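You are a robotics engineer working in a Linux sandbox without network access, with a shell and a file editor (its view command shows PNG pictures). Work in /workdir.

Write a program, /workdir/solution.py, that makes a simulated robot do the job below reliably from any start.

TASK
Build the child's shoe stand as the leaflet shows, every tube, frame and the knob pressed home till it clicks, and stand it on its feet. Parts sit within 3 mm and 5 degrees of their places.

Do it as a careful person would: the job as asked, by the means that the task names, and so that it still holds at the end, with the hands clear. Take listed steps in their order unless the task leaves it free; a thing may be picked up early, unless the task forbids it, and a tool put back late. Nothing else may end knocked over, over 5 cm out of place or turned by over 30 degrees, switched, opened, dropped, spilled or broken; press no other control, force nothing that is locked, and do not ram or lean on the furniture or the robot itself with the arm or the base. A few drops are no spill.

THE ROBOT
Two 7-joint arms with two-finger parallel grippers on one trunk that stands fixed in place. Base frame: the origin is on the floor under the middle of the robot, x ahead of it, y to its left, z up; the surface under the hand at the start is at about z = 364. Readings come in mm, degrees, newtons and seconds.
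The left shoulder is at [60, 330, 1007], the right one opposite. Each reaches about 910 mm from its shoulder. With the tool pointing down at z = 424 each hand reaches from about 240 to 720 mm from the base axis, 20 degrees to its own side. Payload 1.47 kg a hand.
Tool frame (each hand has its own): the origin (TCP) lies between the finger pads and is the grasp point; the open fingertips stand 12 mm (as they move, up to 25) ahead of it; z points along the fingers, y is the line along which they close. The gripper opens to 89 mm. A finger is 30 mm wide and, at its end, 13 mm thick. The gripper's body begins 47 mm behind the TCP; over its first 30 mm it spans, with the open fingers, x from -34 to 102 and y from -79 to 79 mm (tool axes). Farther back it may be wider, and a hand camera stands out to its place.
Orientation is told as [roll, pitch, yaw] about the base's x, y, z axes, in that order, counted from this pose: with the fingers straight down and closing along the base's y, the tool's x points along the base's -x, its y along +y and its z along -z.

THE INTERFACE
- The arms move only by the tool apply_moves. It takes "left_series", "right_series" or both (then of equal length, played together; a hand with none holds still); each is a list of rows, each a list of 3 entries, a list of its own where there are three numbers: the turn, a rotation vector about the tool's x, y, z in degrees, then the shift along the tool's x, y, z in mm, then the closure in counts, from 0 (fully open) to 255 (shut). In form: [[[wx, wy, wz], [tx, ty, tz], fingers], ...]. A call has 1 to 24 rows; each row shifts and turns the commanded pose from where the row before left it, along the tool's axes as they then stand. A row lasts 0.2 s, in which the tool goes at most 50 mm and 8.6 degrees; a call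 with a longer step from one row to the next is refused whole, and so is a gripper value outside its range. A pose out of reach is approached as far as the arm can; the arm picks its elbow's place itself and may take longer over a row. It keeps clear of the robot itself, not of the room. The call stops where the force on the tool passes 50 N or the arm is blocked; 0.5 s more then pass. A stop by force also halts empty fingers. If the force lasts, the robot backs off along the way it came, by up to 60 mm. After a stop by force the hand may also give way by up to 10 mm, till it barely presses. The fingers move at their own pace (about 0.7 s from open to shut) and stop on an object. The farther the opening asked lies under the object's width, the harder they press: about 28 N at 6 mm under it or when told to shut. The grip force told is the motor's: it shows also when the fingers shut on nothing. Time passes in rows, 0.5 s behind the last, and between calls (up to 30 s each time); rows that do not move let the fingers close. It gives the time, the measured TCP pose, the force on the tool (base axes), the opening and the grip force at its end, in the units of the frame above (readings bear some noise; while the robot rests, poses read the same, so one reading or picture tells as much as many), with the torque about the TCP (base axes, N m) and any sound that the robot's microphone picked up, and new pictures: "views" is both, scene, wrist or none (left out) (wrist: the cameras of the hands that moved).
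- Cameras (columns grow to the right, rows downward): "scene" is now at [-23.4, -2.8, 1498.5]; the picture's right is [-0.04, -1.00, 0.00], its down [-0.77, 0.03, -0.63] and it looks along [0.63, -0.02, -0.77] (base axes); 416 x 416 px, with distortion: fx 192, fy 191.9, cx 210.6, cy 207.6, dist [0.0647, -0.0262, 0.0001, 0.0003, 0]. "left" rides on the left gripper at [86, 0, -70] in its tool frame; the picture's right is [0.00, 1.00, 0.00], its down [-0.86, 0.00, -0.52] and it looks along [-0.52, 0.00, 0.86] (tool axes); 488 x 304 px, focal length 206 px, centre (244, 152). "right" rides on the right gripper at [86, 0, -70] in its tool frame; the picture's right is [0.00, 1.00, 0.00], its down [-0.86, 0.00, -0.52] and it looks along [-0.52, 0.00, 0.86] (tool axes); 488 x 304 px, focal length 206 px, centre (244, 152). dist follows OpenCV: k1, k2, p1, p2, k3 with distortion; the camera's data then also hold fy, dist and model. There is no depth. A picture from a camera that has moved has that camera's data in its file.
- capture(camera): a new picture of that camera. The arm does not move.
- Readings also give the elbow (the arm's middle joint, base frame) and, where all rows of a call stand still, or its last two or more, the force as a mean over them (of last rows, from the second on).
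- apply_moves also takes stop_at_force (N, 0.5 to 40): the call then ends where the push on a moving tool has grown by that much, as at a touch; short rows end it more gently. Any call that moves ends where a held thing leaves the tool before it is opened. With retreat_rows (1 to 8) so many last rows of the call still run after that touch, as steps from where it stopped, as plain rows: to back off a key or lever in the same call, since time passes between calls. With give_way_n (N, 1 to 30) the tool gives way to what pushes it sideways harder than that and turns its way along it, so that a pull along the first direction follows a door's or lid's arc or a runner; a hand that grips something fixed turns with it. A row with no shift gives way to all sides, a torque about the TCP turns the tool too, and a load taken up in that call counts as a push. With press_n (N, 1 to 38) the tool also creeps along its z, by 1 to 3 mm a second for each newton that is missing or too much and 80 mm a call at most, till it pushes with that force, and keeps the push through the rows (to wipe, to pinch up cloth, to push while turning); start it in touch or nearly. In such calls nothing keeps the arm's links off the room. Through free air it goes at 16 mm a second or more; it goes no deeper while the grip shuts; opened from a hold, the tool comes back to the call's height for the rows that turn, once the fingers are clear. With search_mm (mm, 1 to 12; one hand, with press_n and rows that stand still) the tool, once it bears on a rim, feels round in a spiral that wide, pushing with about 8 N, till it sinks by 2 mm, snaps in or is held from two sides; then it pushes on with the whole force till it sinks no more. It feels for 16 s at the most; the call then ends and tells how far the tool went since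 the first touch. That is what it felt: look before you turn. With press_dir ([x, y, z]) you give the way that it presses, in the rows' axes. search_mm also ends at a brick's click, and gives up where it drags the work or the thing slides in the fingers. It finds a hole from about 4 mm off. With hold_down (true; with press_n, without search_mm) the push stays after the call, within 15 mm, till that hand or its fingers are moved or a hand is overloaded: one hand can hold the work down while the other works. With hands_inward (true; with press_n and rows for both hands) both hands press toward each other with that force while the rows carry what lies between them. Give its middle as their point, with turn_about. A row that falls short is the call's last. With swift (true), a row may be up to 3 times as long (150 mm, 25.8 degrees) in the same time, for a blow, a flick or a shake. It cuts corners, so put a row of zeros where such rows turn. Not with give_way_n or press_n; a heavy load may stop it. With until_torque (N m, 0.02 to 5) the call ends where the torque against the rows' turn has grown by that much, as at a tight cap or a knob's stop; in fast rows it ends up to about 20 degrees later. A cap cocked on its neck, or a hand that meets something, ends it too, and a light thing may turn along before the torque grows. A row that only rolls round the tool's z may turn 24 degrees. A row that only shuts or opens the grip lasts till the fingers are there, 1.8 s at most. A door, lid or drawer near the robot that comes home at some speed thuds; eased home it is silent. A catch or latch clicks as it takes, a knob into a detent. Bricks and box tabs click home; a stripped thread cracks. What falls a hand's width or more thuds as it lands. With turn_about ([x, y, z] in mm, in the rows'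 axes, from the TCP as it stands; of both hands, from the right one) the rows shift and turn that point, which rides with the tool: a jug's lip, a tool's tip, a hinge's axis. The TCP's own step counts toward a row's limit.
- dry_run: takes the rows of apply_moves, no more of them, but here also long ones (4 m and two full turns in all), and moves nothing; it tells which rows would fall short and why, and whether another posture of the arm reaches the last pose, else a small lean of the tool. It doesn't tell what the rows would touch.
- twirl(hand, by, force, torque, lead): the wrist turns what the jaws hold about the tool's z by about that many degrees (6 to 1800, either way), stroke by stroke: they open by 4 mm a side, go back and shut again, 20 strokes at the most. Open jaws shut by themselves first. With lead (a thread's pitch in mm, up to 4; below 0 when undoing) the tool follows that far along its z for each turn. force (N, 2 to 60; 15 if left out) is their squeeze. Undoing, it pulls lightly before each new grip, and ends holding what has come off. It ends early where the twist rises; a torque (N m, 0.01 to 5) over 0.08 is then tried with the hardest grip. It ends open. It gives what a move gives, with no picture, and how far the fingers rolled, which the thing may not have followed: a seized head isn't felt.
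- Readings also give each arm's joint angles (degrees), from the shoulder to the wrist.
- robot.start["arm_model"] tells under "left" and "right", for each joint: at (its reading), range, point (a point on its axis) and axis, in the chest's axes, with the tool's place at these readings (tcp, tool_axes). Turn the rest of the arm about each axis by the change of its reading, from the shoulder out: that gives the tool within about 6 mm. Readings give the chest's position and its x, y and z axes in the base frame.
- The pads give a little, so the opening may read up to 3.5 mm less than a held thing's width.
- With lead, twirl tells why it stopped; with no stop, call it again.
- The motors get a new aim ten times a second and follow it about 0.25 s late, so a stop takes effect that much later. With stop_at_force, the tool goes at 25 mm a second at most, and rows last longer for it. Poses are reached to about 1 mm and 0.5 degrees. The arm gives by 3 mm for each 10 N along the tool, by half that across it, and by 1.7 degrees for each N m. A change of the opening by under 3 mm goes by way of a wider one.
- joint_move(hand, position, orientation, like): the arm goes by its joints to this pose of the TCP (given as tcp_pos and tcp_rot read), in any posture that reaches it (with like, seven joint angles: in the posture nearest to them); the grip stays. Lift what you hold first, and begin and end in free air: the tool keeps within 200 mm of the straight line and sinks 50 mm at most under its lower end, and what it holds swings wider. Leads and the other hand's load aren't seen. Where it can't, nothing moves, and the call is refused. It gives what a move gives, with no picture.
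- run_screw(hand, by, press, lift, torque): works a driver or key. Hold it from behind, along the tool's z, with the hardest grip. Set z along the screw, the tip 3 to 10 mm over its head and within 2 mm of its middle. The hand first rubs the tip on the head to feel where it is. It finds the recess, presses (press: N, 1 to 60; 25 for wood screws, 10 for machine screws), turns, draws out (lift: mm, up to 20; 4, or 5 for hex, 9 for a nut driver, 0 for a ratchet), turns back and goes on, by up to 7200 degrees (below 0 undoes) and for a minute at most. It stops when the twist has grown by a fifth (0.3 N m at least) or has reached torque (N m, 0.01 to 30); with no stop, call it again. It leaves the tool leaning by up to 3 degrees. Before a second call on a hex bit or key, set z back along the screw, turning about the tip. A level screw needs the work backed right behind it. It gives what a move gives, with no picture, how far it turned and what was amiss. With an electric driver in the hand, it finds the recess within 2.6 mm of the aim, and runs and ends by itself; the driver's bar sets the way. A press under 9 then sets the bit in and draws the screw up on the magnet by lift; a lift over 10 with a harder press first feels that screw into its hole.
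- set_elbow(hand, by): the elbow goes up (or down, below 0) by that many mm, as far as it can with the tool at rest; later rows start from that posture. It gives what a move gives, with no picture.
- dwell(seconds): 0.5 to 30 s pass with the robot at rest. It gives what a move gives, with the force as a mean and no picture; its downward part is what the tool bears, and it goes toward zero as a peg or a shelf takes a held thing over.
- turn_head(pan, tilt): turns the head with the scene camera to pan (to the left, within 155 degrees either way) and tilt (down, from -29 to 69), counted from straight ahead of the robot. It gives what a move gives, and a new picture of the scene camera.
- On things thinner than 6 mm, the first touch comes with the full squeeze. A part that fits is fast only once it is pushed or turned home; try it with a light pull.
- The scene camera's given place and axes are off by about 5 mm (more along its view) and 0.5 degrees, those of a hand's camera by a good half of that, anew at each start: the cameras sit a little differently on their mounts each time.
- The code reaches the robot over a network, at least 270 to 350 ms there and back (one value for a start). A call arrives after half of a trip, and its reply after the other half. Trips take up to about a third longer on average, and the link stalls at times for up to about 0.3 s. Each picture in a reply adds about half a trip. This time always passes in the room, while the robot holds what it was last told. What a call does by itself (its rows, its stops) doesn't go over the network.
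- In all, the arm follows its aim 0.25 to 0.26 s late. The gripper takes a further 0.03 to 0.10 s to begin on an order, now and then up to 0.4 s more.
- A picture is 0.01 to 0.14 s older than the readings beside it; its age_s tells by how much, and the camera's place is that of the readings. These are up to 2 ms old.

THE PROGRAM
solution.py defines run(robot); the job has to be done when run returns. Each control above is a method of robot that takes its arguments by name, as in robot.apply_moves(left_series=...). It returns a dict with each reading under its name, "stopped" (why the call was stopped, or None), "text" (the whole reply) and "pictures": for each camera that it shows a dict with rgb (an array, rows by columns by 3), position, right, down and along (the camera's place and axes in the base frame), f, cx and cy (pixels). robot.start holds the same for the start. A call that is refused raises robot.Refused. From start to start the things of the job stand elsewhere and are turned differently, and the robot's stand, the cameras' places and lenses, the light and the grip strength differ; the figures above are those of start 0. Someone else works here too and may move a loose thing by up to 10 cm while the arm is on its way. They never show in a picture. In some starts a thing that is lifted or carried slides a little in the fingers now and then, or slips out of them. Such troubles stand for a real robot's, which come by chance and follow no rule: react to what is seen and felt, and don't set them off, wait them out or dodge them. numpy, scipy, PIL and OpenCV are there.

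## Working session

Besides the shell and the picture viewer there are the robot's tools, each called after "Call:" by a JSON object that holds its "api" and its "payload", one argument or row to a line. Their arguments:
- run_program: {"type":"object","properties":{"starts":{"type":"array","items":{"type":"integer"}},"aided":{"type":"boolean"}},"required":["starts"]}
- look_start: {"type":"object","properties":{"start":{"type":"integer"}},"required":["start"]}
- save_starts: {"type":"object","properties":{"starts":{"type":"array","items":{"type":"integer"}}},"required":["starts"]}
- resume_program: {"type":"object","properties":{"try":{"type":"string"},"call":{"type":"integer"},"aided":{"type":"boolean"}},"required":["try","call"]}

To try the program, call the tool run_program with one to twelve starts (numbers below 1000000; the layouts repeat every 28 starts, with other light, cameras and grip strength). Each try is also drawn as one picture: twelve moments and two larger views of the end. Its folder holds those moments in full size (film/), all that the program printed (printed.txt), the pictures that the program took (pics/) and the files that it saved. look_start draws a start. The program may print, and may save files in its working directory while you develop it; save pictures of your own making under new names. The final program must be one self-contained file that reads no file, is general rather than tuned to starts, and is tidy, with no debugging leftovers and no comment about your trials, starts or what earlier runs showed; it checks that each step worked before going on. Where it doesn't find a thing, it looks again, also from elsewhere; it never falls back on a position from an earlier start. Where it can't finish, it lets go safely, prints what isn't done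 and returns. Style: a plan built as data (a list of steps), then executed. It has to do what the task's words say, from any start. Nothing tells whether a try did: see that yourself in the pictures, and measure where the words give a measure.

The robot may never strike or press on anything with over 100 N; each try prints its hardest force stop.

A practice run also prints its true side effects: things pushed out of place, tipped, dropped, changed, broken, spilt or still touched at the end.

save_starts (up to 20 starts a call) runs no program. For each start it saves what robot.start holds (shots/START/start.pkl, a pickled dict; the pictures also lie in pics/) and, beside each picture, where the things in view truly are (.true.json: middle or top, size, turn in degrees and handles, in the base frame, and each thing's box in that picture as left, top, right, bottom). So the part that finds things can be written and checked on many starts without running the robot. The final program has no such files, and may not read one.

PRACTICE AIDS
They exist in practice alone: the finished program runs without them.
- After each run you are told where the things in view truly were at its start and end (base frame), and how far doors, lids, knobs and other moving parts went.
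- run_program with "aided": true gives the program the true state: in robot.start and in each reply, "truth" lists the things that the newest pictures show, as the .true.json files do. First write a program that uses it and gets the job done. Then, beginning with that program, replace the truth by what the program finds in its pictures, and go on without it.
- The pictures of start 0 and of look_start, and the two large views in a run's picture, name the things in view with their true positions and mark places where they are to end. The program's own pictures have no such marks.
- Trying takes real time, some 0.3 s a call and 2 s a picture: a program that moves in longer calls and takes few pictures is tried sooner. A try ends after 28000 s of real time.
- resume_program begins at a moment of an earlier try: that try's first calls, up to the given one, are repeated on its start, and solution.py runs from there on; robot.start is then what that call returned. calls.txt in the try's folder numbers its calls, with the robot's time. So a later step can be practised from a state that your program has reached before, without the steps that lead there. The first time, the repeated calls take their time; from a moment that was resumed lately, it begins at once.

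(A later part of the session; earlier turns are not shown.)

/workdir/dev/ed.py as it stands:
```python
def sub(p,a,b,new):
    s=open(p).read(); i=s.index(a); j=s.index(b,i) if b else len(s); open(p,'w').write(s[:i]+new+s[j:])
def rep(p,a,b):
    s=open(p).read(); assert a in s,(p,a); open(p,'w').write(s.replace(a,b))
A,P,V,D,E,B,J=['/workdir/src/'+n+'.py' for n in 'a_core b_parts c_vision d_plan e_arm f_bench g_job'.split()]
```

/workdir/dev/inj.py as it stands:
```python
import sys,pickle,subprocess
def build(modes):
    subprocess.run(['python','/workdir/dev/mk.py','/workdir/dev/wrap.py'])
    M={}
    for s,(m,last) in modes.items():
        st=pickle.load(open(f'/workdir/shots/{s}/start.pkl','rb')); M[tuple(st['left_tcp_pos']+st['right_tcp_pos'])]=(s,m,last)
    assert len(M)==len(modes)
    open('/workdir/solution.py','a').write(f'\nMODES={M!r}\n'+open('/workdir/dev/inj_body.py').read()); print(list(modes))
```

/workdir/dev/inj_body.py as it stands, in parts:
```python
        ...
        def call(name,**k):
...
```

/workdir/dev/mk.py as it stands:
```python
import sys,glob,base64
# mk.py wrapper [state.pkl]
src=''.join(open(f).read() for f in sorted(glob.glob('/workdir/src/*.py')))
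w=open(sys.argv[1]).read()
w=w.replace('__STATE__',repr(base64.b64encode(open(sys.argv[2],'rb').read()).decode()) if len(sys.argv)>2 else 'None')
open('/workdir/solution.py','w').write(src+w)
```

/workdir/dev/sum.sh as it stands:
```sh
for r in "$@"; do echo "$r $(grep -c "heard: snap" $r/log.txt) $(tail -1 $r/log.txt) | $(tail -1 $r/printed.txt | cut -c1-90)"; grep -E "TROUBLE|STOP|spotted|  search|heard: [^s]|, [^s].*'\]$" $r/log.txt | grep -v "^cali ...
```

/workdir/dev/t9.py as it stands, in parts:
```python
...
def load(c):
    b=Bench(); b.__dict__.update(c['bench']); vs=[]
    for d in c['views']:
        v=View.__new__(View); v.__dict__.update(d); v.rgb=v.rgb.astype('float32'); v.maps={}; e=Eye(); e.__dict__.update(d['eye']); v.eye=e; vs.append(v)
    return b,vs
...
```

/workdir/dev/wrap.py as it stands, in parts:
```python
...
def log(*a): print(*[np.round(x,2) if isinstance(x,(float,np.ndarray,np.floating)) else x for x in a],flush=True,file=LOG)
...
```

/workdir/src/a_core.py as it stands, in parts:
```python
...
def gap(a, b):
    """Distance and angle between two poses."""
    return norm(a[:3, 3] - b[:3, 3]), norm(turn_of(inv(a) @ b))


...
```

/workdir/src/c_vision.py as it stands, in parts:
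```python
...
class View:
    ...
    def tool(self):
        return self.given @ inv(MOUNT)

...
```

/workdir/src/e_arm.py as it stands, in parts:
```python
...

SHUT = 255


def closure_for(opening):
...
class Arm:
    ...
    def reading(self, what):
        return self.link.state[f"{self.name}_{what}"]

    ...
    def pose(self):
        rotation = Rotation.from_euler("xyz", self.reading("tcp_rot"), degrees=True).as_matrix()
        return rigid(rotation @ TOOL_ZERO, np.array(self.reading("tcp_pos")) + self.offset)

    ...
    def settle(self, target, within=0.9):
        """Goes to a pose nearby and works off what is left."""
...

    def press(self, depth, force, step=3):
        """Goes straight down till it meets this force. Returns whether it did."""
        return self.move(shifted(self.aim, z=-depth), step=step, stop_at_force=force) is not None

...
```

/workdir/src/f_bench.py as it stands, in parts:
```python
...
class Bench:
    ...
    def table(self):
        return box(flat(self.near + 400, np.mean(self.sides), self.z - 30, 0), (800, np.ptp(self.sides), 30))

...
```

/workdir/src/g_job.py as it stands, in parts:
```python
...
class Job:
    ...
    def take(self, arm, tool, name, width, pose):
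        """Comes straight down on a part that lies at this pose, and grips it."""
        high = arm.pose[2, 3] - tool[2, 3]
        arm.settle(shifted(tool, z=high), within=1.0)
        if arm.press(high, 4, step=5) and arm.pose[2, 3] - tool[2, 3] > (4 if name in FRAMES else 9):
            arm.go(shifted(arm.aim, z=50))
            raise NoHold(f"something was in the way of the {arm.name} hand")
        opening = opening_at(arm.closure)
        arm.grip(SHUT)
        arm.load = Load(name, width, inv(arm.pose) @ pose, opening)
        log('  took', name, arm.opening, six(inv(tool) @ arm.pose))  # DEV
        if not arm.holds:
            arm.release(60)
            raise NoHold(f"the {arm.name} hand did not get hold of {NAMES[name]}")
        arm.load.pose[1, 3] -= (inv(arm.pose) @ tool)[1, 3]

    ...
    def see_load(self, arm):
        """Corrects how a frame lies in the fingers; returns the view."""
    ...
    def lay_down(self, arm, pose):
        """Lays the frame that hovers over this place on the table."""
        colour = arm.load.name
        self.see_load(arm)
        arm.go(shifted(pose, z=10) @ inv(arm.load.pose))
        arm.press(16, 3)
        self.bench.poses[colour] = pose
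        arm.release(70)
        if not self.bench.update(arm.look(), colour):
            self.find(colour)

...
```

```bash
cd /workdir && cat > /tmp/e4.py <<'EOF'
import sys; sys.path.insert(0,'/workdir/dev')
from ed import *
rep(E,'''    def press(self, depth''','''    def raise_elbow(self):
        """Keeps the forearm high over what stands on the table."""
        if self.reading("elbow")[2] < LOW_ELBOW:
            before = self.reading("elbow"), self.pose  # DEV
            with contextlib.suppress(Trouble):
                self.link.call("set_elbow", hand=self.name, by=120)
            log('  elbow', before[0], self.reading("elbow"), gap(before[1], self.pose), self.reading("joint angles"))  # DEV
            self.aim = self.pose

    def press(self, depth''')
rep(E,'SHUT = 255\n','SHUT = 255\nLOW_ELBOW = 1100.0\n')
rep(J,'''        high = arm.pose[2, 3] - tool[2, 3]
        arm.settle(''','''        arm.raise_elbow()
        high = arm.pose[2, 3] - tool[2, 3]
        arm.settle(''')
rep(J,'''        colour = arm.load.name
        self.see_load(arm)
''','''        colour = arm.load.name
        arm.raise_elbow()
        self.see_load(arm)
''')
from inj import *
build({s:({15:'d'},15) for s in (409,411,412,413,414,415,416,418,419)})
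EOF
python /tmp/e4.py
```

```text
[409, 411, 412, 413, 414, 415, 416, 418, 419]
```

Call:
{"api": "run_program", "payload": {
  "starts": [409,411,412,413,414,415,416,418,419,3010,3011,3012],
  "aided": true
}}

```text
start 409: the program ran to its end; ended at 528 s after 258 calls; force stops 0; side effects: none; picture: runs/032_start409/film.png
truly, at the start (base frame, mm): blue side frame middle [722.0, 105.0, 750.0], turned -94.0 degrees; shelf tube middle [699.0, 298.0, 815.0], turned -97.0 degrees; shelf tube middle [705.0, 344.0, 815.0], turned -97.0 degrees; shelf tube middle [710.0, 391.0, 815.0], turned -97.0 degrees; shelf tube middle [716.0, 438.0, 815.0], turned -97.0 degrees; handrail tube middle [722.0, 484.0, 815.0], turned -97.0 degrees; white middle frame middle [887.0, 334.0, 755.0], turned -94.0 degrees; shelf tube middle [710.0, -81.0, 815.0], turned -90.0 degrees; shelf tube middle [710.0, -128.0, 815.0], turned -90.0 degrees; shelf tube middle [710.0, -175.0, 815.0], turned -90.0 degrees; shelf tube middle [710.0, -222.0, 815.0], turned -90.0 degrees; handrail tube middle [710.0, -269.0, 815.0], turned -90.0 degrees; red side frame middle [852.0, -145.0, 755.0], turned -94.0 degrees; hanging knob middle [664.0, -81.0, 782.0], turned 155.0 degrees; parts board middle [681.0, 395.0, 753.0], turned -97.0 degrees
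truly, at the end (base frame, mm): blue side frame middle [697.0, 106.0, 750.0], turned -180.0 degrees; shelf tube middle [777.0, 59.0, 818.0], turned -171.0 degrees; shelf tube middle [662.0, 58.0, 818.0], turned -175.0 degrees; white middle frame middle [697.0, 106.0, 891.0], turned -180.0 degrees; shelf tube middle [777.0, 155.0, 964.0], turned -44.0 degrees; shelf tube middle [777.0, 59.0, 964.0], turned -2.0 degrees; shelf tube middle [662.0, 154.0, 964.0], turned -112.0 degrees; shelf tube middle [662.0, 58.0, 964.0], turned -117.0 degrees; handrail tube middle [587.0, 106.0, 964.0], turned -51.0 degrees; red side frame middle [897.0, -184.0, 755.0], turned -95.0 degrees; hanging knob middle [664.0, -81.0, 782.0], turned 156.0 degrees; parts board middle [680.0, 395.0, 753.0], turned -97.0 degrees
Stopped: no way was found for the red frame. Not done: press the red frame on; press the knob on; stand it on its feet.

start 411: the program ran to its end; ended at 608 s after 315 calls; force stops 0; side effects: none; picture: runs/032_start411/film.png
truly, at the start (base frame, mm): blue side frame middle [641.0, 8.0, 750.0], turned -91.0 degrees; shelf tube middle [647.0, 186.0, 815.0], turned -85.0 degrees; shelf tube middle [642.0, 233.0, 815.0], turned -85.0 degrees; shelf tube middle [638.0, 279.0, 815.0], turned -85.0 degrees; shelf tube middle [633.0, 326.0, 815.0], turned -85.0 degrees; handrail tube middle [629.0, 373.0, 815.0], turned -85.0 degrees; white middle frame middle [792.0, 246.0, 755.0], turned -91.0 degrees; shelf tube middle [660.0, -181.0, 815.0], turned -90.0 degrees; shelf tube middle [660.0, -228.0, 815.0], turned -90.0 degrees; shelf tube middle [660.0, -275.0, 815.0], turned -90.0 degrees; shelf tube middle [660.0, -322.0, 815.0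], turned -90.0 degrees; handrail tube middle [660.0, -369.0, 815.0], turned -90.0 degrees; red side frame middle [811.0, -331.0, 755.0], turned -79.0 degrees; hanging knob middle [586.0, -290.0, 782.0], turned -65.0 degrees
truly, at the end (base frame, mm): blue side frame middle [518.0, -203.0, 898.0], turned -94.0 degrees; shelf tube middle [569.0, -127.0, 828.0], turned -95.0 degrees; shelf tube middle [605.0, -130.0, 917.0], turned -98.0 degrees; shelf tube middle [560.0, -242.0, 828.0], turned -94.0 degrees; shelf tube middle [596.0, -245.0, 916.0], turned -96.0 degrees; handrail tube middle [572.0, -318.0, 872.0], turned -116.0 degrees; white middle frame middle [648.0, -213.0, 844.0], turned -94.0 degrees; shelf tube middle [740.0, -140.0, 861.0], turned 86.0 degrees; shelf tube middle [703.0, -138.0, 772.0], turned -121.0 degrees; shelf tube middle [731.0, -255.0, 861.0], turned -131.0 degrees; shelf tube middle [695.0, -252.0, 772.0], turned -124.0 degrees; handrail tube middle [707.0, -328.0, 816.0], turned 116.0 degrees; red side frame middle [880.0, -335.0, 760.0], turned -93.0 degrees; parts board middle [608.0, 276.0, 753.0], turned -85.0 degrees; parts board middle [630.0, -283.0, 753.0], turned -90.0 degrees
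Stopped: the stand was not found on its feet or lying as it was built. Not done: stand it on its feet.

start 412: the program ran to its end; ended at 622 s after 317 calls; force stops 0; side effects: none; picture: runs/032_start412/film.png
truly, at the start (base frame, mm): blue side frame middle [655.0, 101.0, 750.0], turned -89.0 degrees; shelf tube middle [648.0, 276.0, 815.0], turned -90.0 degrees; shelf tube middle [648.0, 323.0, 815.0], turned -90.0 degrees; shelf tube middle [649.0, 370.0, 815.0], turned -90.0 degrees; shelf tube middle [649.0, 417.0, 815.0], turned -90.0 degrees; handrail tube middle [649.0, 464.0, 815.0], turned -90.0 degrees; white middle frame middle [784.0, 482.0, 755.0], turned -92.0 degrees; shelf tube middle [671.0, -77.0, 815.0], turned -91.0 degrees; shelf tube middle [671.0, -124.0, 815.0], turned -91.0 degrees; shelf tube middle [670.0, -171.0, 815.0], turned -91.0 degrees; shelf tube middle [670.0, -218.0, 815.0], turned -91.0 degrees; handrail tube middle [670.0, -265.0, 815.0], turned -91.0 degrees; red side frame middle [808.0, -135.0, 755.0], turned -89.0 degrees; hanging knob middle [603.0, -143.0, 782.0], turned -24.0 degrees; parts board middle [640.0, -171.0, 753.0], turned -91.0 degrees
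truly, at the end (base frame, mm): blue side frame middle [667.0, 74.0, 865.0], turned 177.0 degrees; shelf tube middle [740.0, 33.0, 785.0], turned -84.0 degrees; shelf tube middle [730.0, 129.0, 785.0], turned -84.0 degrees; shelf tube middle [740.0, 33.0, 900.0], turned -83.0 degrees; shelf tube middle [730.0, 129.0, 900.0], turned -84.0 degrees; handrail tube middle [735.0, 81.0, 975.0], turned -84.0 degrees; white middle frame middle [807.0, 89.0, 865.0], turned 127.0 degrees; shelf tube middle [875.0, 145.0, 785.0], turned -84.0 degrees; shelf tube middle [885.0, 49.0, 785.0], turned -87.0 degrees; shelf tube middle [875.0, 145.0, 900.0], turned -84.0 degrees; shelf tube middle [885.0, 49.0, 900.0], turned -84.0 degrees; handrail tube middle [880.0, 97.0, 975.0], turned -84.0 degrees; red side frame middle [952.0, 105.0, 865.0], turned -98.0 degrees; hanging knob middle [971.0, 107.0, 975.0], turned -84.0 degrees; parts board middle [618.0, 370.0, 753.0], turned -90.0 degrees
The shoe stand is built and stands on its feet.

start 413: the program ran to its end; ended at 583 s after 304 calls; force stops 0; side effects: none; picture: runs/032_start413/film.png
truly, at the start (base frame, mm): blue side frame middle [673.0, 4.0, 750.0], turned -87.0 degrees; shelf tube middle [634.0, 197.0, 815.0], turned -99.0 degrees; shelf tube middle [641.0, 243.0, 815.0], turned -99.0 degrees; shelf tube middle [649.0, 289.0, 815.0], turned -99.0 degrees; shelf tube middle [656.0, 336.0, 815.0], turned -99.0 degrees; handrail tube middle [664.0, 382.0, 815.0], turned -99.0 degrees; white middle frame middle [806.0, 253.0, 755.0], turned -87.0 degrees; shelf tube middle [654.0, -182.0, 815.0], turned -87.0 degrees; shelf tube middle [657.0, -229.0, 815.0], turned -87.0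 degrees; shelf tube middle [659.0, -276.0, 815.0], turned -87.0 degrees; shelf tube middle [662.0, -323.0, 815.0], turned -87.0 degrees; handrail tube middle [664.0, -370.0, 815.0], turned -87.0 degrees; red side frame middle [836.0, -226.0, 755.0], turned -87.0 degrees; hanging knob middle [625.0, -329.0, 782.0], turned -91.0 degrees; parts board middle [629.0, -277.0, 753.0], turned -87.0 degrees
truly, at the end (base frame, mm): blue side frame middle [591.0, 7.0, 865.0], turned 76.0 degrees; shelf tube middle [658.0, -43.0, 785.0], turned -90.0 degrees; shelf tube middle [660.0, 53.0, 785.0], turned -91.0 degrees; shelf tube middle [658.0, -42.0, 900.0], turned 87.0 degrees; shelf tube middle [660.0, 54.0, 900.0], turned -90.0 degrees; handrail tube middle [659.0, 6.0, 975.0], turned -91.0 degrees; white middle frame middle [732.0, 4.0, 865.0], turned -72.0 degrees; shelf tube middle [806.0, 50.0, 785.0], turned -92.0 degrees; shelf tube middle [804.0, -46.0, 785.0], turned -91.0 degrees; shelf tube middle [806.0, 50.0, 900.0], turned -91.0 degrees; shelf tube middle [804.0, -46.0, 900.0], turned -91.0 degrees; handrail tube middle [805.0, 2.0, 975.0], turned -91.0 degrees; red side frame middle [878.0, 1.0, 865.0], turned 32.0 degrees; hanging knob middle [897.0, 0.0, 975.0], turned -91.0 degrees; parts board middle [619.0, 295.0, 753.0], turned -99.0 degrees; parts board middle [629.0, -277.0, 753.0], turned -87.0 degrees
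The shoe stand is built and stands on its feet.

start 414: the program ran to its end; ended at 559 s after 290 calls; force stops 0; side effects: none; picture: runs/032_start414/film.png
truly, at the start (base frame, mm): blue side frame middle [676.0, -3.0, 750.0], turned -80.0 degrees; shelf tube middle [638.0, 185.0, 815.0], turned -99.0 degrees; shelf tube middle [645.0, 231.0, 815.0], turned -99.0 degrees; shelf tube middle [653.0, 278.0, 815.0], turned -99.0 degrees; shelf tube middle [660.0, 324.0, 815.0], turned -99.0 degrees; handrail tube middle [667.0, 371.0, 815.0], turned -99.0 degrees; white middle frame middle [823.0, 301.0, 755.0], turned 88.0 degrees; shelf tube middle [669.0, -190.0, 815.0], turned -82.0 degrees; shelf tube middle [675.0, -237.0, 815.0], turned -82.0 degrees; shelf tube middle [681.0, -283.0, 815.0], turned -82.0 degrees; shelf tube middle [688.0, -330.0, 815.0], turned -82.0 degrees; handrail tube middle [694.0, -376.0, 815.0], turned -82.0 degrees; red side frame middle [870.0, -341.0, 755.0], turned 82.0 degrees; hanging knob middle [611.0, -329.0, 782.0], turned -12.0 degrees
truly, at the end (base frame, mm): blue side frame middle [619.0, -21.0, 865.0], turned -77.0 degrees; shelf tube middle [687.0, -69.0, 785.0], turned -88.0 degrees; shelf tube middle [687.0, 27.0, 785.0], turned -90.0 degrees; shelf tube middle [687.0, -69.0, 900.0], turned 87.0 degrees; shelf tube middle [687.0, 27.0, 900.0], turned -89.0 degrees; handrail tube middle [687.0, -22.0, 975.0], turned -90.0 degrees; white middle frame middle [760.0, -21.0, 865.0], turned -31.0 degrees; shelf tube middle [833.0, 27.0, 785.0], turned -92.0 degrees; shelf tube middle [833.0, -69.0, 785.0], turned -90.0 degrees; shelf tube middle [833.0, 27.0, 900.0], turned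 -90.0 degrees; shelf tube middle [833.0, -69.0, 900.0], turned -90.0 degrees; handrail tube middle [833.0, -21.0, 975.0], turned -90.0 degrees; red side frame middle [906.0, -21.0, 865.0], turned 46.0 degrees; hanging knob middle [925.0, -21.0, 975.0], turned 90.0 degrees; parts board middle [623.0, 282.0, 753.0], turned -99.0 degrees; parts board middle [652.0, -287.0, 753.0], turned -82.0 degrees
The shoe stand is built and stands on its feet.

start 415: the program ran to its end; ended at 865 s after 436 calls; force stops 0; side effects: none; picture: runs/032_start415/film.png
truly, at the start (base frame, mm): blue side frame middle [660.0, -95.0, 750.0], turned -90.0 degrees; shelf tube middle [628.0, 83.0, 815.0], turned -106.0 degrees; shelf tube middle [641.0, 129.0, 815.0], turned -106.0 degrees; shelf tube middle [653.0, 174.0, 815.0], turned -106.0 degrees; shelf tube middle [666.0, 219.0, 815.0], turned -106.0 degrees; handrail tube middle [679.0, 264.0, 815.0], turned -106.0 degrees; white middle frame middle [840.0, 244.0, 755.0], turned 83.0 degrees; shelf tube middle [678.0, -274.0, 815.0], turned -92.0 degrees; shelf tube middle [676.0, -321.0, 815.0], turned -92.0 degrees; shelf tube middle [674.0, -368.0, 815.0], turned -92.0 degrees; shelf tube middle [673.0, -415.0, 815.0], turned -92.0 degrees; handrail tube middle [671.0, -462.0, 815.0], turned -92.0 degrees; red side frame middle [808.0, -335.0, 755.0], turned -90.0 degrees; hanging knob middle [604.0, -339.0, 782.0], turned -90.0 degrees
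truly, at the end (base frame, mm): blue side frame middle [612.0, -67.0, 865.0], turned 72.0 degrees; shelf tube middle [677.0, -118.0, 785.0], turned 86.0 degrees; shelf tube middle [683.0, -22.0, 785.0], turned -92.0 degrees; shelf tube middle [677.0, -118.0, 900.0], turned 86.0 degrees; shelf tube middle [683.0, -22.0, 900.0], turned 19.0 degrees; handrail tube middle [680.0, -70.0, 975.0], turned -93.0 degrees; white middle frame middle [753.0, -74.0, 865.0], turned 56.0 degrees; shelf tube middle [829.0, -30.0, 785.0], turned -93.0 degrees; shelf tube middle [823.0, -126.0, 785.0], turned -93.0 degrees; shelf tube middle [829.0, -30.0, 900.0], turned -93.0 degrees; shelf tube middle [823.0, -126.0, 900.0], turned -93.0 degrees; handrail tube middle [826.0, -78.0, 975.0], turned -93.0 degrees; red side frame middle [899.0, -82.0, 865.0], turned -31.0 degrees; hanging knob middle [917.0, -83.0, 975.0], turned -93.0 degrees; parts board middle [645.0, -367.0, 753.0], turned -92.0 degrees
The shoe stand is built and stands on its feet.

start 416: the program ran to its end; ended at 576 s after 288 calls; force stops 0; side effects: none; picture: runs/032_start416/film.png
truly, at the start (base frame, mm): blue side frame middle [663.0, 40.0, 750.0], turned -85.0 degrees; shelf tube middle [646.0, 242.0, 815.0], turned -86.0 degrees; shelf tube middle [643.0, 288.0, 815.0], turned -86.0 degrees; shelf tube middle [639.0, 335.0, 815.0], turned -86.0 degrees; shelf tube middle [636.0, 382.0, 815.0], turned -86.0 degrees; handrail tube middle [633.0, 429.0, 815.0], turned -86.0 degrees; white middle frame middle [830.0, 357.0, 755.0], turned 107.0 degrees; shelf tube middle [671.0, -135.0, 815.0], turned -91.0 degrees; shelf tube middle [671.0, -182.0, 815.0], turned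 -91.0 degrees; shelf tube middle [670.0, -229.0, 815.0], turned -91.0 degrees; shelf tube middle [670.0, -276.0, 815.0], turned -91.0 degrees; handrail tube middle [669.0, -323.0, 815.0], turned -91.0 degrees; red side frame middle [833.0, -185.0, 755.0], turned -85.0 degrees; hanging knob middle [601.0, -126.0, 782.0], turned 94.0 degrees; parts board middle [640.0, -229.0, 753.0], turned -91.0 degrees; parts board middle [609.0, 333.0, 753.0], turned -86.0 degrees
truly, at the end (base frame, mm): blue side frame middle [692.0, 37.0, 865.0], turned 82.0 degrees; shelf tube middle [761.0, -10.0, 785.0], turned -88.0 degrees; shelf tube middle [759.0, 86.0, 785.0], turned -89.0 degrees; shelf tube middle [761.0, -10.0, 900.0], turned -85.0 degrees; shelf tube middle [759.0, 86.0, 900.0], turned -89.0 degrees; handrail tube middle [760.0, 38.0, 975.0], turned -89.0 degrees; white middle frame middle [833.0, 39.0, 865.0], turned -77.0 degrees; shelf tube middle [907.0, -7.0, 785.0], turned -89.0 degrees; shelf tube middle [905.0, 89.0, 900.0], turned -89.0 degrees; shelf tube middle [907.0, -7.0, 900.0], turned -89.0 degrees; handrail tube middle [906.0, 41.0, 975.0], turned -89.0 degrees; red side frame middle [979.0, 42.0, 865.0], turned 63.0 degrees; hanging knob middle [997.0, 42.0, 975.0], turned 91.0 degrees; parts board middle [610.0, 333.0, 753.0], turned -86.0 degrees
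The shoe stand is built and stands on its feet.

start 418: the program ran to its end; ended at 831 s after 438 calls; force stops 0; side effects: none; picture: runs/032_start418/film.png
truly, at the start (base frame, mm): blue side frame middle [694.0, -77.0, 750.0], turned -92.0 degrees; shelf tube middle [662.0, 102.0, 815.0], turned -93.0 degrees; shelf tube middle [665.0, 148.0, 815.0], turned -93.0 degrees; shelf tube middle [667.0, 195.0, 815.0], turned -93.0 degrees; shelf tube middle [670.0, 242.0, 815.0], turned -93.0 degrees; handrail tube middle [672.0, 289.0, 815.0], turned -93.0 degrees; white middle frame middle [850.0, 158.0, 755.0], turned -92.0 degrees; shelf tube middle [656.0, -273.0, 815.0], turned -84.0 degrees; shelf tube middle [660.0, -319.0, 815.0], turned -84.0 degrees; shelf tube middle [665.0, -366.0, 815.0], turned -84.0 degrees; shelf tube middle [670.0, -413.0, 815.0], turned -84.0 degrees; handrail tube middle [675.0, -460.0, 815.0], turned -84.0 degrees; red side frame middle [835.0, -321.0, 755.0], turned -92.0 degrees; hanging knob middle [593.0, -375.0, 782.0], turned 142.0 degrees
truly, at the end (base frame, mm): blue side frame middle [682.0, -41.0, 865.0], turned 93.0 degrees; shelf tube middle [748.0, -92.0, 785.0], turned 86.0 degrees; shelf tube middle [753.0, 4.0, 785.0], turned -92.0 degrees; shelf tube middle [748.0, -92.0, 900.0], turned 87.0 degrees; shelf tube middle [753.0, 4.0, 900.0], turned -83.0 degrees; handrail tube middle [750.0, -44.0, 975.0], turned -93.0 degrees; white middle frame middle [823.0, -47.0, 865.0], turned -97.0 degrees; shelf tube middle [905.0, -309.0, 747.0], turned 125.0 degrees; handrail tube middle [896.0, -51.0, 975.0], turned -93.0 degrees; red side frame middle [969.0, -54.0, 865.0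], turned 91.0 degrees; parts board middle [636.0, -369.0, 753.0], turned -84.0 degrees
The shoe stand is built and stands on its feet.

start 419: the program ran to its end; ended at 748 s after 385 calls; force stops 0; side effects: none; picture: runs/032_start419/film.png
truly, at the start (base frame, mm): blue side frame middle [705.0, -78.0, 750.0], turned -88.0 degrees; shelf tube middle [660.0, 97.0, 815.0], turned -88.0 degrees; shelf tube middle [658.0, 144.0, 815.0], turned -88.0 degrees; shelf tube middle [656.0, 191.0, 815.0], turned -88.0 degrees; shelf tube middle [655.0, 238.0, 815.0], turned -88.0 degrees; handrail tube middle [653.0, 285.0, 815.0], turned -88.0 degrees; white middle frame middle [846.0, 167.0, 755.0], turned -88.0 degrees; shelf tube middle [663.0, -275.0, 815.0], turned -88.0 degrees; shelf tube middle [664.0, -322.0, 815.0], turned -88.0 degrees; handrail tube middle [668.0, -462.0, 815.0], turned -88.0 degrees; red side frame middle [859.0, -313.0, 755.0], turned -88.0 degrees; hanging knob middle [620.0, -452.0, 782.0], turned -12.0 degrees; parts board middle [626.0, 190.0, 753.0], turned -88.0 degrees
truly, at the end (base frame, mm): blue side frame middle [600.0, -332.0, 850.0], turned -97.0 degrees; shelf tube middle [666.0, -260.0, 790.0], turned -96.0 degrees; shelf tube middle [685.0, -262.0, 884.0], turned -97.0 degrees; shelf tube middle [653.0, -374.0, 790.0], turned -95.0 degrees; shelf tube middle [672.0, -376.0, 884.0], turned -97.0 degrees; handrail tube middle [654.0, -450.0, 837.0], turned -112.0 degrees; white middle frame middle [738.0, -348.0, 822.0], turned -97.0 degrees; shelf tube middle [828.0, -278.0, 855.0], turned -113.0 degrees; shelf tube middle [809.0, -276.0, 760.0], turned -110.0 degrees; shelf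 tube middle [815.0, -392.0, 855.0], turned -116.0 degrees; shelf tube middle [796.0, -390.0, 760.0], turned -111.0 degrees; handrail tube middle [797.0, -466.0, 808.0], turned 103.0 degrees; red side frame middle [968.0, -387.0, 774.0], turned -49.0 degrees; hanging knob middle [1045.0, -467.0, 758.0], turned 102.0 degrees; parts board middle [635.0, -370.0, 753.0], turned -88.0 degrees
Stopped: the stand was not found on its feet or lying as it was built. Not done: stand it on its feet.

start 3010: the program ran to its end; ended at 752 s after 407 calls; force stops 0; side effects: none; picture: runs/032_start3010/film.png
truly, at the start (base frame, mm): blue side frame middle [681.0, -8.0, 750.0], turned 176.0 degrees; shelf tube middle [664.0, 198.0, 815.0], turned -89.0 degrees; shelf tube middle [663.0, 245.0, 815.0], turned -89.0 degrees; shelf tube middle [662.0, 292.0, 815.0], turned -89.0 degrees; shelf tube middle [660.0, 339.0, 815.0], turned -89.0 degrees; handrail tube middle [659.0, 386.0, 815.0], turned -89.0 degrees; white middle frame middle [859.0, 272.0, 755.0], turned 89.0 degrees; shelf tube middle [671.0, -194.0, 815.0], turned -87.0 degrees; shelf tube middle [673.0, -241.0, 815.0], turned -87.0 degrees; shelf tube middle [675.0, -288.0, 815.0], turned -87.0 degrees; shelf tube middle [678.0, -335.0, 815.0], turned -87.0 degrees; handrail tube middle [680.0, -382.0, 815.0], turned -87.0 degrees; red side frame middle [823.0, -270.0, 755.0], turned 92.0 degrees; hanging knob middle [598.0, -202.0, 782.0], turned -22.0 degrees; parts board middle [645.0, -290.0, 753.0], turned -87.0 degrees
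truly, at the end (base frame, mm): blue side frame middle [569.0, -3.0, 865.0], turned -84.0 degrees; shelf tube middle [637.0, -51.0, 785.0], turned -89.0 degrees; shelf tube middle [637.0, 45.0, 785.0], turned -90.0 degrees; shelf tube middle [637.0, -51.0, 900.0], turned 89.0 degrees; shelf tube middle [637.0, 45.0, 900.0], turned -89.0 degrees; handrail tube middle [637.0, -3.0, 975.0], turned 90.0 degrees; white middle frame middle [711.0, -3.0, 865.0], turned 81.0 degrees; shelf tube middle [784.0, 45.0, 785.0], turned -94.0 degrees; shelf tube middle [784.0, -51.0, 785.0], turned -90.0 degrees; shelf tube middle [784.0, 45.0, 900.0], turned -90.0 degrees; shelf tube middle [784.0, -51.0, 900.0], turned -90.0 degrees; handrail tube middle [784.0, -3.0, 975.0], turned -90.0 degrees; red side frame middle [856.0, -3.0, 865.0], turned -74.0 degrees; hanging knob middle [875.0, -3.0, 975.0], turned -90.0 degrees; parts board middle [631.0, 291.0, 753.0], turned -89.0 degrees; parts board middle [645.0, -290.0, 753.0], turned -87.0 degrees
The shoe stand is built and stands on its feet.

start 3011: the program ran to its end; ended at 640 s after 343 calls; force stops 0; side effects: none; picture: runs/032_start3011/film.png
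truly, at the start (base frame, mm): blue side frame middle [665.0, 8.0, 750.0], turned -85.0 degrees; shelf tube middle [658.0, 202.0, 815.0], turned -82.0 degrees; shelf tube middle [651.0, 248.0, 815.0], turned -82.0 degrees; shelf tube middle [645.0, 295.0, 815.0], turned -82.0 degrees; shelf tube middle [638.0, 341.0, 815.0], turned -82.0 degrees; handrail tube middle [631.0, 388.0, 815.0], turned -82.0 degrees; white middle frame middle [870.0, 359.0, 755.0], turned -87.0 degrees; shelf tube middle [671.0, -182.0, 815.0], turned -92.0 degrees; shelf tube middle [670.0, -229.0, 815.0], turned -92.0 degrees; shelf tube middle [668.0, -276.0, 815.0], turned -92.0 degrees; shelf tube middle [667.0, -323.0, 815.0], turned -92.0 degrees; handrail tube middle [665.0, -370.0, 815.0], turned -92.0 degrees; red side frame middle [834.0, -218.0, 755.0], turned -85.0 degrees; hanging knob middle [614.0, -358.0, 782.0], turned 165.0 degrees
truly, at the end (base frame, mm): blue side frame middle [570.0, 3.0, 865.0], turned 97.0 degrees; shelf tube middle [639.0, -44.0, 785.0], turned -88.0 degrees; shelf tube middle [638.0, 52.0, 785.0], turned -89.0 degrees; shelf tube middle [639.0, -44.0, 900.0], turned 89.0 degrees; shelf tube middle [638.0, 52.0, 900.0], turned -89.0 degrees; handrail tube middle [638.0, 4.0, 975.0], turned -89.0 degrees; white middle frame middle [711.0, 4.0, 865.0], turned -93.0 degrees; shelf tube middle [785.0, -43.0, 785.0], turned -89.0 degrees; shelf tube middle [784.0, 53.0, 900.0], turned -89.0 degrees; shelf tube middle [785.0, -43.0, 900.0], turned -89.0 degrees; handrail tube middle [785.0, 5.0, 975.0], turned -90.0 degrees; red side frame middle [857.0, 6.0, 865.0], turned 94.0 degrees; hanging knob middle [876.0, 6.0, 975.0], turned -89.0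 degrees; parts board middle [615.0, 290.0, 753.0], turned -82.0 degrees; parts board middle [638.0, -275.0, 753.0], turned -92.0 degrees
The shoe stand is built and stands on its feet.

start 3012: the program ran to its end; ended at 572 s after 291 calls; force stops 0; side effects: none; picture: runs/032_start3012/film.png
truly, at the start (base frame, mm): blue side frame middle [632.0, -2.0, 750.0], turned -95.0 degrees; shelf tube middle [655.0, 182.0, 815.0], turned -85.0 degrees; shelf tube middle [651.0, 228.0, 815.0], turned -85.0 degrees; shelf tube middle [648.0, 275.0, 815.0], turned -85.0 degrees; shelf tube middle [644.0, 322.0, 815.0], turned -85.0 degrees; handrail tube middle [640.0, 369.0, 815.0], turned -85.0 degrees; white middle frame middle [824.0, 362.0, 755.0], turned -109.0 degrees; shelf tube middle [652.0, -191.0, 815.0], turned -77.0 degrees; shelf tube middle [663.0, -237.0, 815.0], turned -77.0 degrees; shelf tube middle [674.0, -283.0, 815.0], turned -77.0 degrees; shelf tube middle [684.0, -329.0, 815.0], turned -77.0 degrees; handrail tube middle [695.0, -374.0, 815.0], turned -77.0 degrees; red side frame middle [861.0, -245.0, 755.0], turned 90.0 degrees; hanging knob middle [634.0, -279.0, 782.0], turned 23.0 degrees; parts board middle [644.0, -290.0, 753.0], turned -77.0 degrees
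truly, at the end (base frame, mm): blue side frame middle [574.0, -5.0, 865.0], turned -169.0 degrees; shelf tube middle [643.0, -52.0, 785.0], turned -89.0 degrees; shelf tube middle [642.0, 44.0, 785.0], turned -89.0 degrees; shelf tube middle [643.0, -52.0, 900.0], turned 89.0 degrees; shelf tube middle [642.0, 44.0, 900.0], turned -89.0 degrees; handrail tube middle [642.0, -4.0, 975.0], turned -90.0 degrees; white middle frame middle [715.0, -4.0, 865.0], turned -119.0 degrees; shelf tube middle [788.0, 44.0, 785.0], turned -93.0 degrees; handrail tube middle [789.0, -4.0, 975.0], turned -90.0 degrees; red side frame middle [861.0, -3.0, 865.0], turned 104.0 degrees; parts board middle [644.0, -290.0, 753.0], turned -77.0 degrees; parts board middle [618.0, 272.0, 753.0], turned -85.0 degrees
The shoe stand is built and stands on its feet.
```

```bash
cd /workdir; ls runs | tail -20; W=130 N=8 bash dev/sum.sh runs/032*
```

```text
031_start412
031_start413
031_start414
031_start415
031_start416
031_start417
031_start418
031_start419
032_start3010
032_start3011
032_start3012
032_start409
032_start411
032_start412
032_start413
032_start414
032_start415
032_start416
032_start418
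032_start419
runs/032_start3010 13 end 407 768 | The shoe stand is built and stands on its feet.
         # 124 STOP stopped in row 12 (left hand): the held thing left the tool; the commanded pose is now the measured one
      TROUBLE 124 a handrail tube slipped from the fingers
         # 214 STOP stopped in row 3 (left hand): the held thing left the tool; the commanded pose is now the measured one
      TROUBLE 214 the white frame slipped from the fingers
runs/032_start3011 13 end 343 648 | The shoe stand is built and stands on its feet.
      TROUBLE 259 the right arm did not get there (out of reach)
         spotted red 228 0.84 [62.03 24.59  0.35]
runs/032_start3012 13 end 291 592 | The shoe stand is built and stands on its feet.
runs/032_start409 11 end 258 631 | Stopped: no way was found for the red frame. Not done: press the red frame on; press the k
         spotted red 430 0.83 [35.24 47.29 -0.32]
      TROUBLE 241 no way was found for the red frame
      TROUBLE 246 no way was found for the red frame
      TROUBLE 250 no way was found for the red frame
      TROUBLE 254 no way was found for the red frame
      TROUBLE 258 no way was found for the red frame
runs/032_start411 13 end 315 645 | Stopped: the stand was not found on its feet or lying as it was built. Not done: stand it 
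         spotted white 436 0.85 [-56.19  62.31  -0.82]
      TROUBLE 294 the red frame slipped from the fingers
         # 298 ['heard: pop, thud']
      TROUBLE 303 the stand was not found on its feet or lying as it was built
      TROUBLE 307 the stand was not found on its feet or lying as it was built
      TROUBLE 311 the stand was not found on its feet or lying as it was built
      TROUBLE 315 the stand was not found on its feet or lying as it was built
runs/032_start412 13 end 317 646 | The shoe stand is built and stands on its feet.
         # 227 STOP stopped in row 4 (right hand): the held thing left the tool; the commanded pose is now the measured one
      TROUBLE 227 the red frame slipped from the fingers
      TROUBLE 308 the red frame slipped from the fingers
runs/032_start413 13 end 304 571 | The shoe stand is built and stands on its feet.
         # 295 ['heard: thud']
      TROUBLE 295 the red frame slipped from the fingers
runs/032_start414 13 end 290 564 | The shoe stand is built and stands on its feet.
         # 281 ['heard: thud']
      TROUBLE 281 the red frame slipped from the fingers
runs/032_start415 13 end 436 868 | The shoe stand is built and stands on its feet.
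      TROUBLE 32 too little was seen to calibrate a hand's camera
      TROUBLE 51 too little was seen to calibrate a hand's camera
      TROUBLE 83 too little was seen to calibrate a hand's camera
         # 427 ['heard: thud']
      TROUBLE 427 the red frame slipped from the fingers
runs/032_start416 13 end 288 557 | The shoe stand is built and stands on its feet.
      TROUBLE 279 the red frame slipped from the fingers
runs/032_start418 12 end 438 843 | The shoe stand is built and stands on its feet.
         # 189 ['heard: thud']
         # 189 STOP stopped in row 9 (right hand): the held thing left the tool; the commanded pose is now the measured one
      TROUBLE 189 a shelf tube slipped from the fingers
      TROUBLE 221 a shelf tube lies where no hand can take it
      TROUBLE 325 a shelf tube was not found
      TROUBLE 429 the red frame slipped from the fingers
runs/032_start419 13 end 385 763 | Stopped: the stand was not found on its feet or lying as it was built. Not done: stand it 
         # 141 STOP stopped in row 8 (left hand): the held thing left the tool; the commanded pose is now the measured one
      TROUBLE 141 the white frame slipped from the fingers
         # 297 STOP stopped in row 1 (right hand): the held thing left the tool; the commanded pose is now the measured one
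      TROUBLE 297 the red frame slipped from the fingers
      TROUBLE 364 the red frame slipped from the fingers
         # 368 ['heard: pop']
      TROUBLE 373 the stand was not found on its feet or lying as it was built
      TROUBLE 377 the stand was not found on its feet or lying as it was built
```

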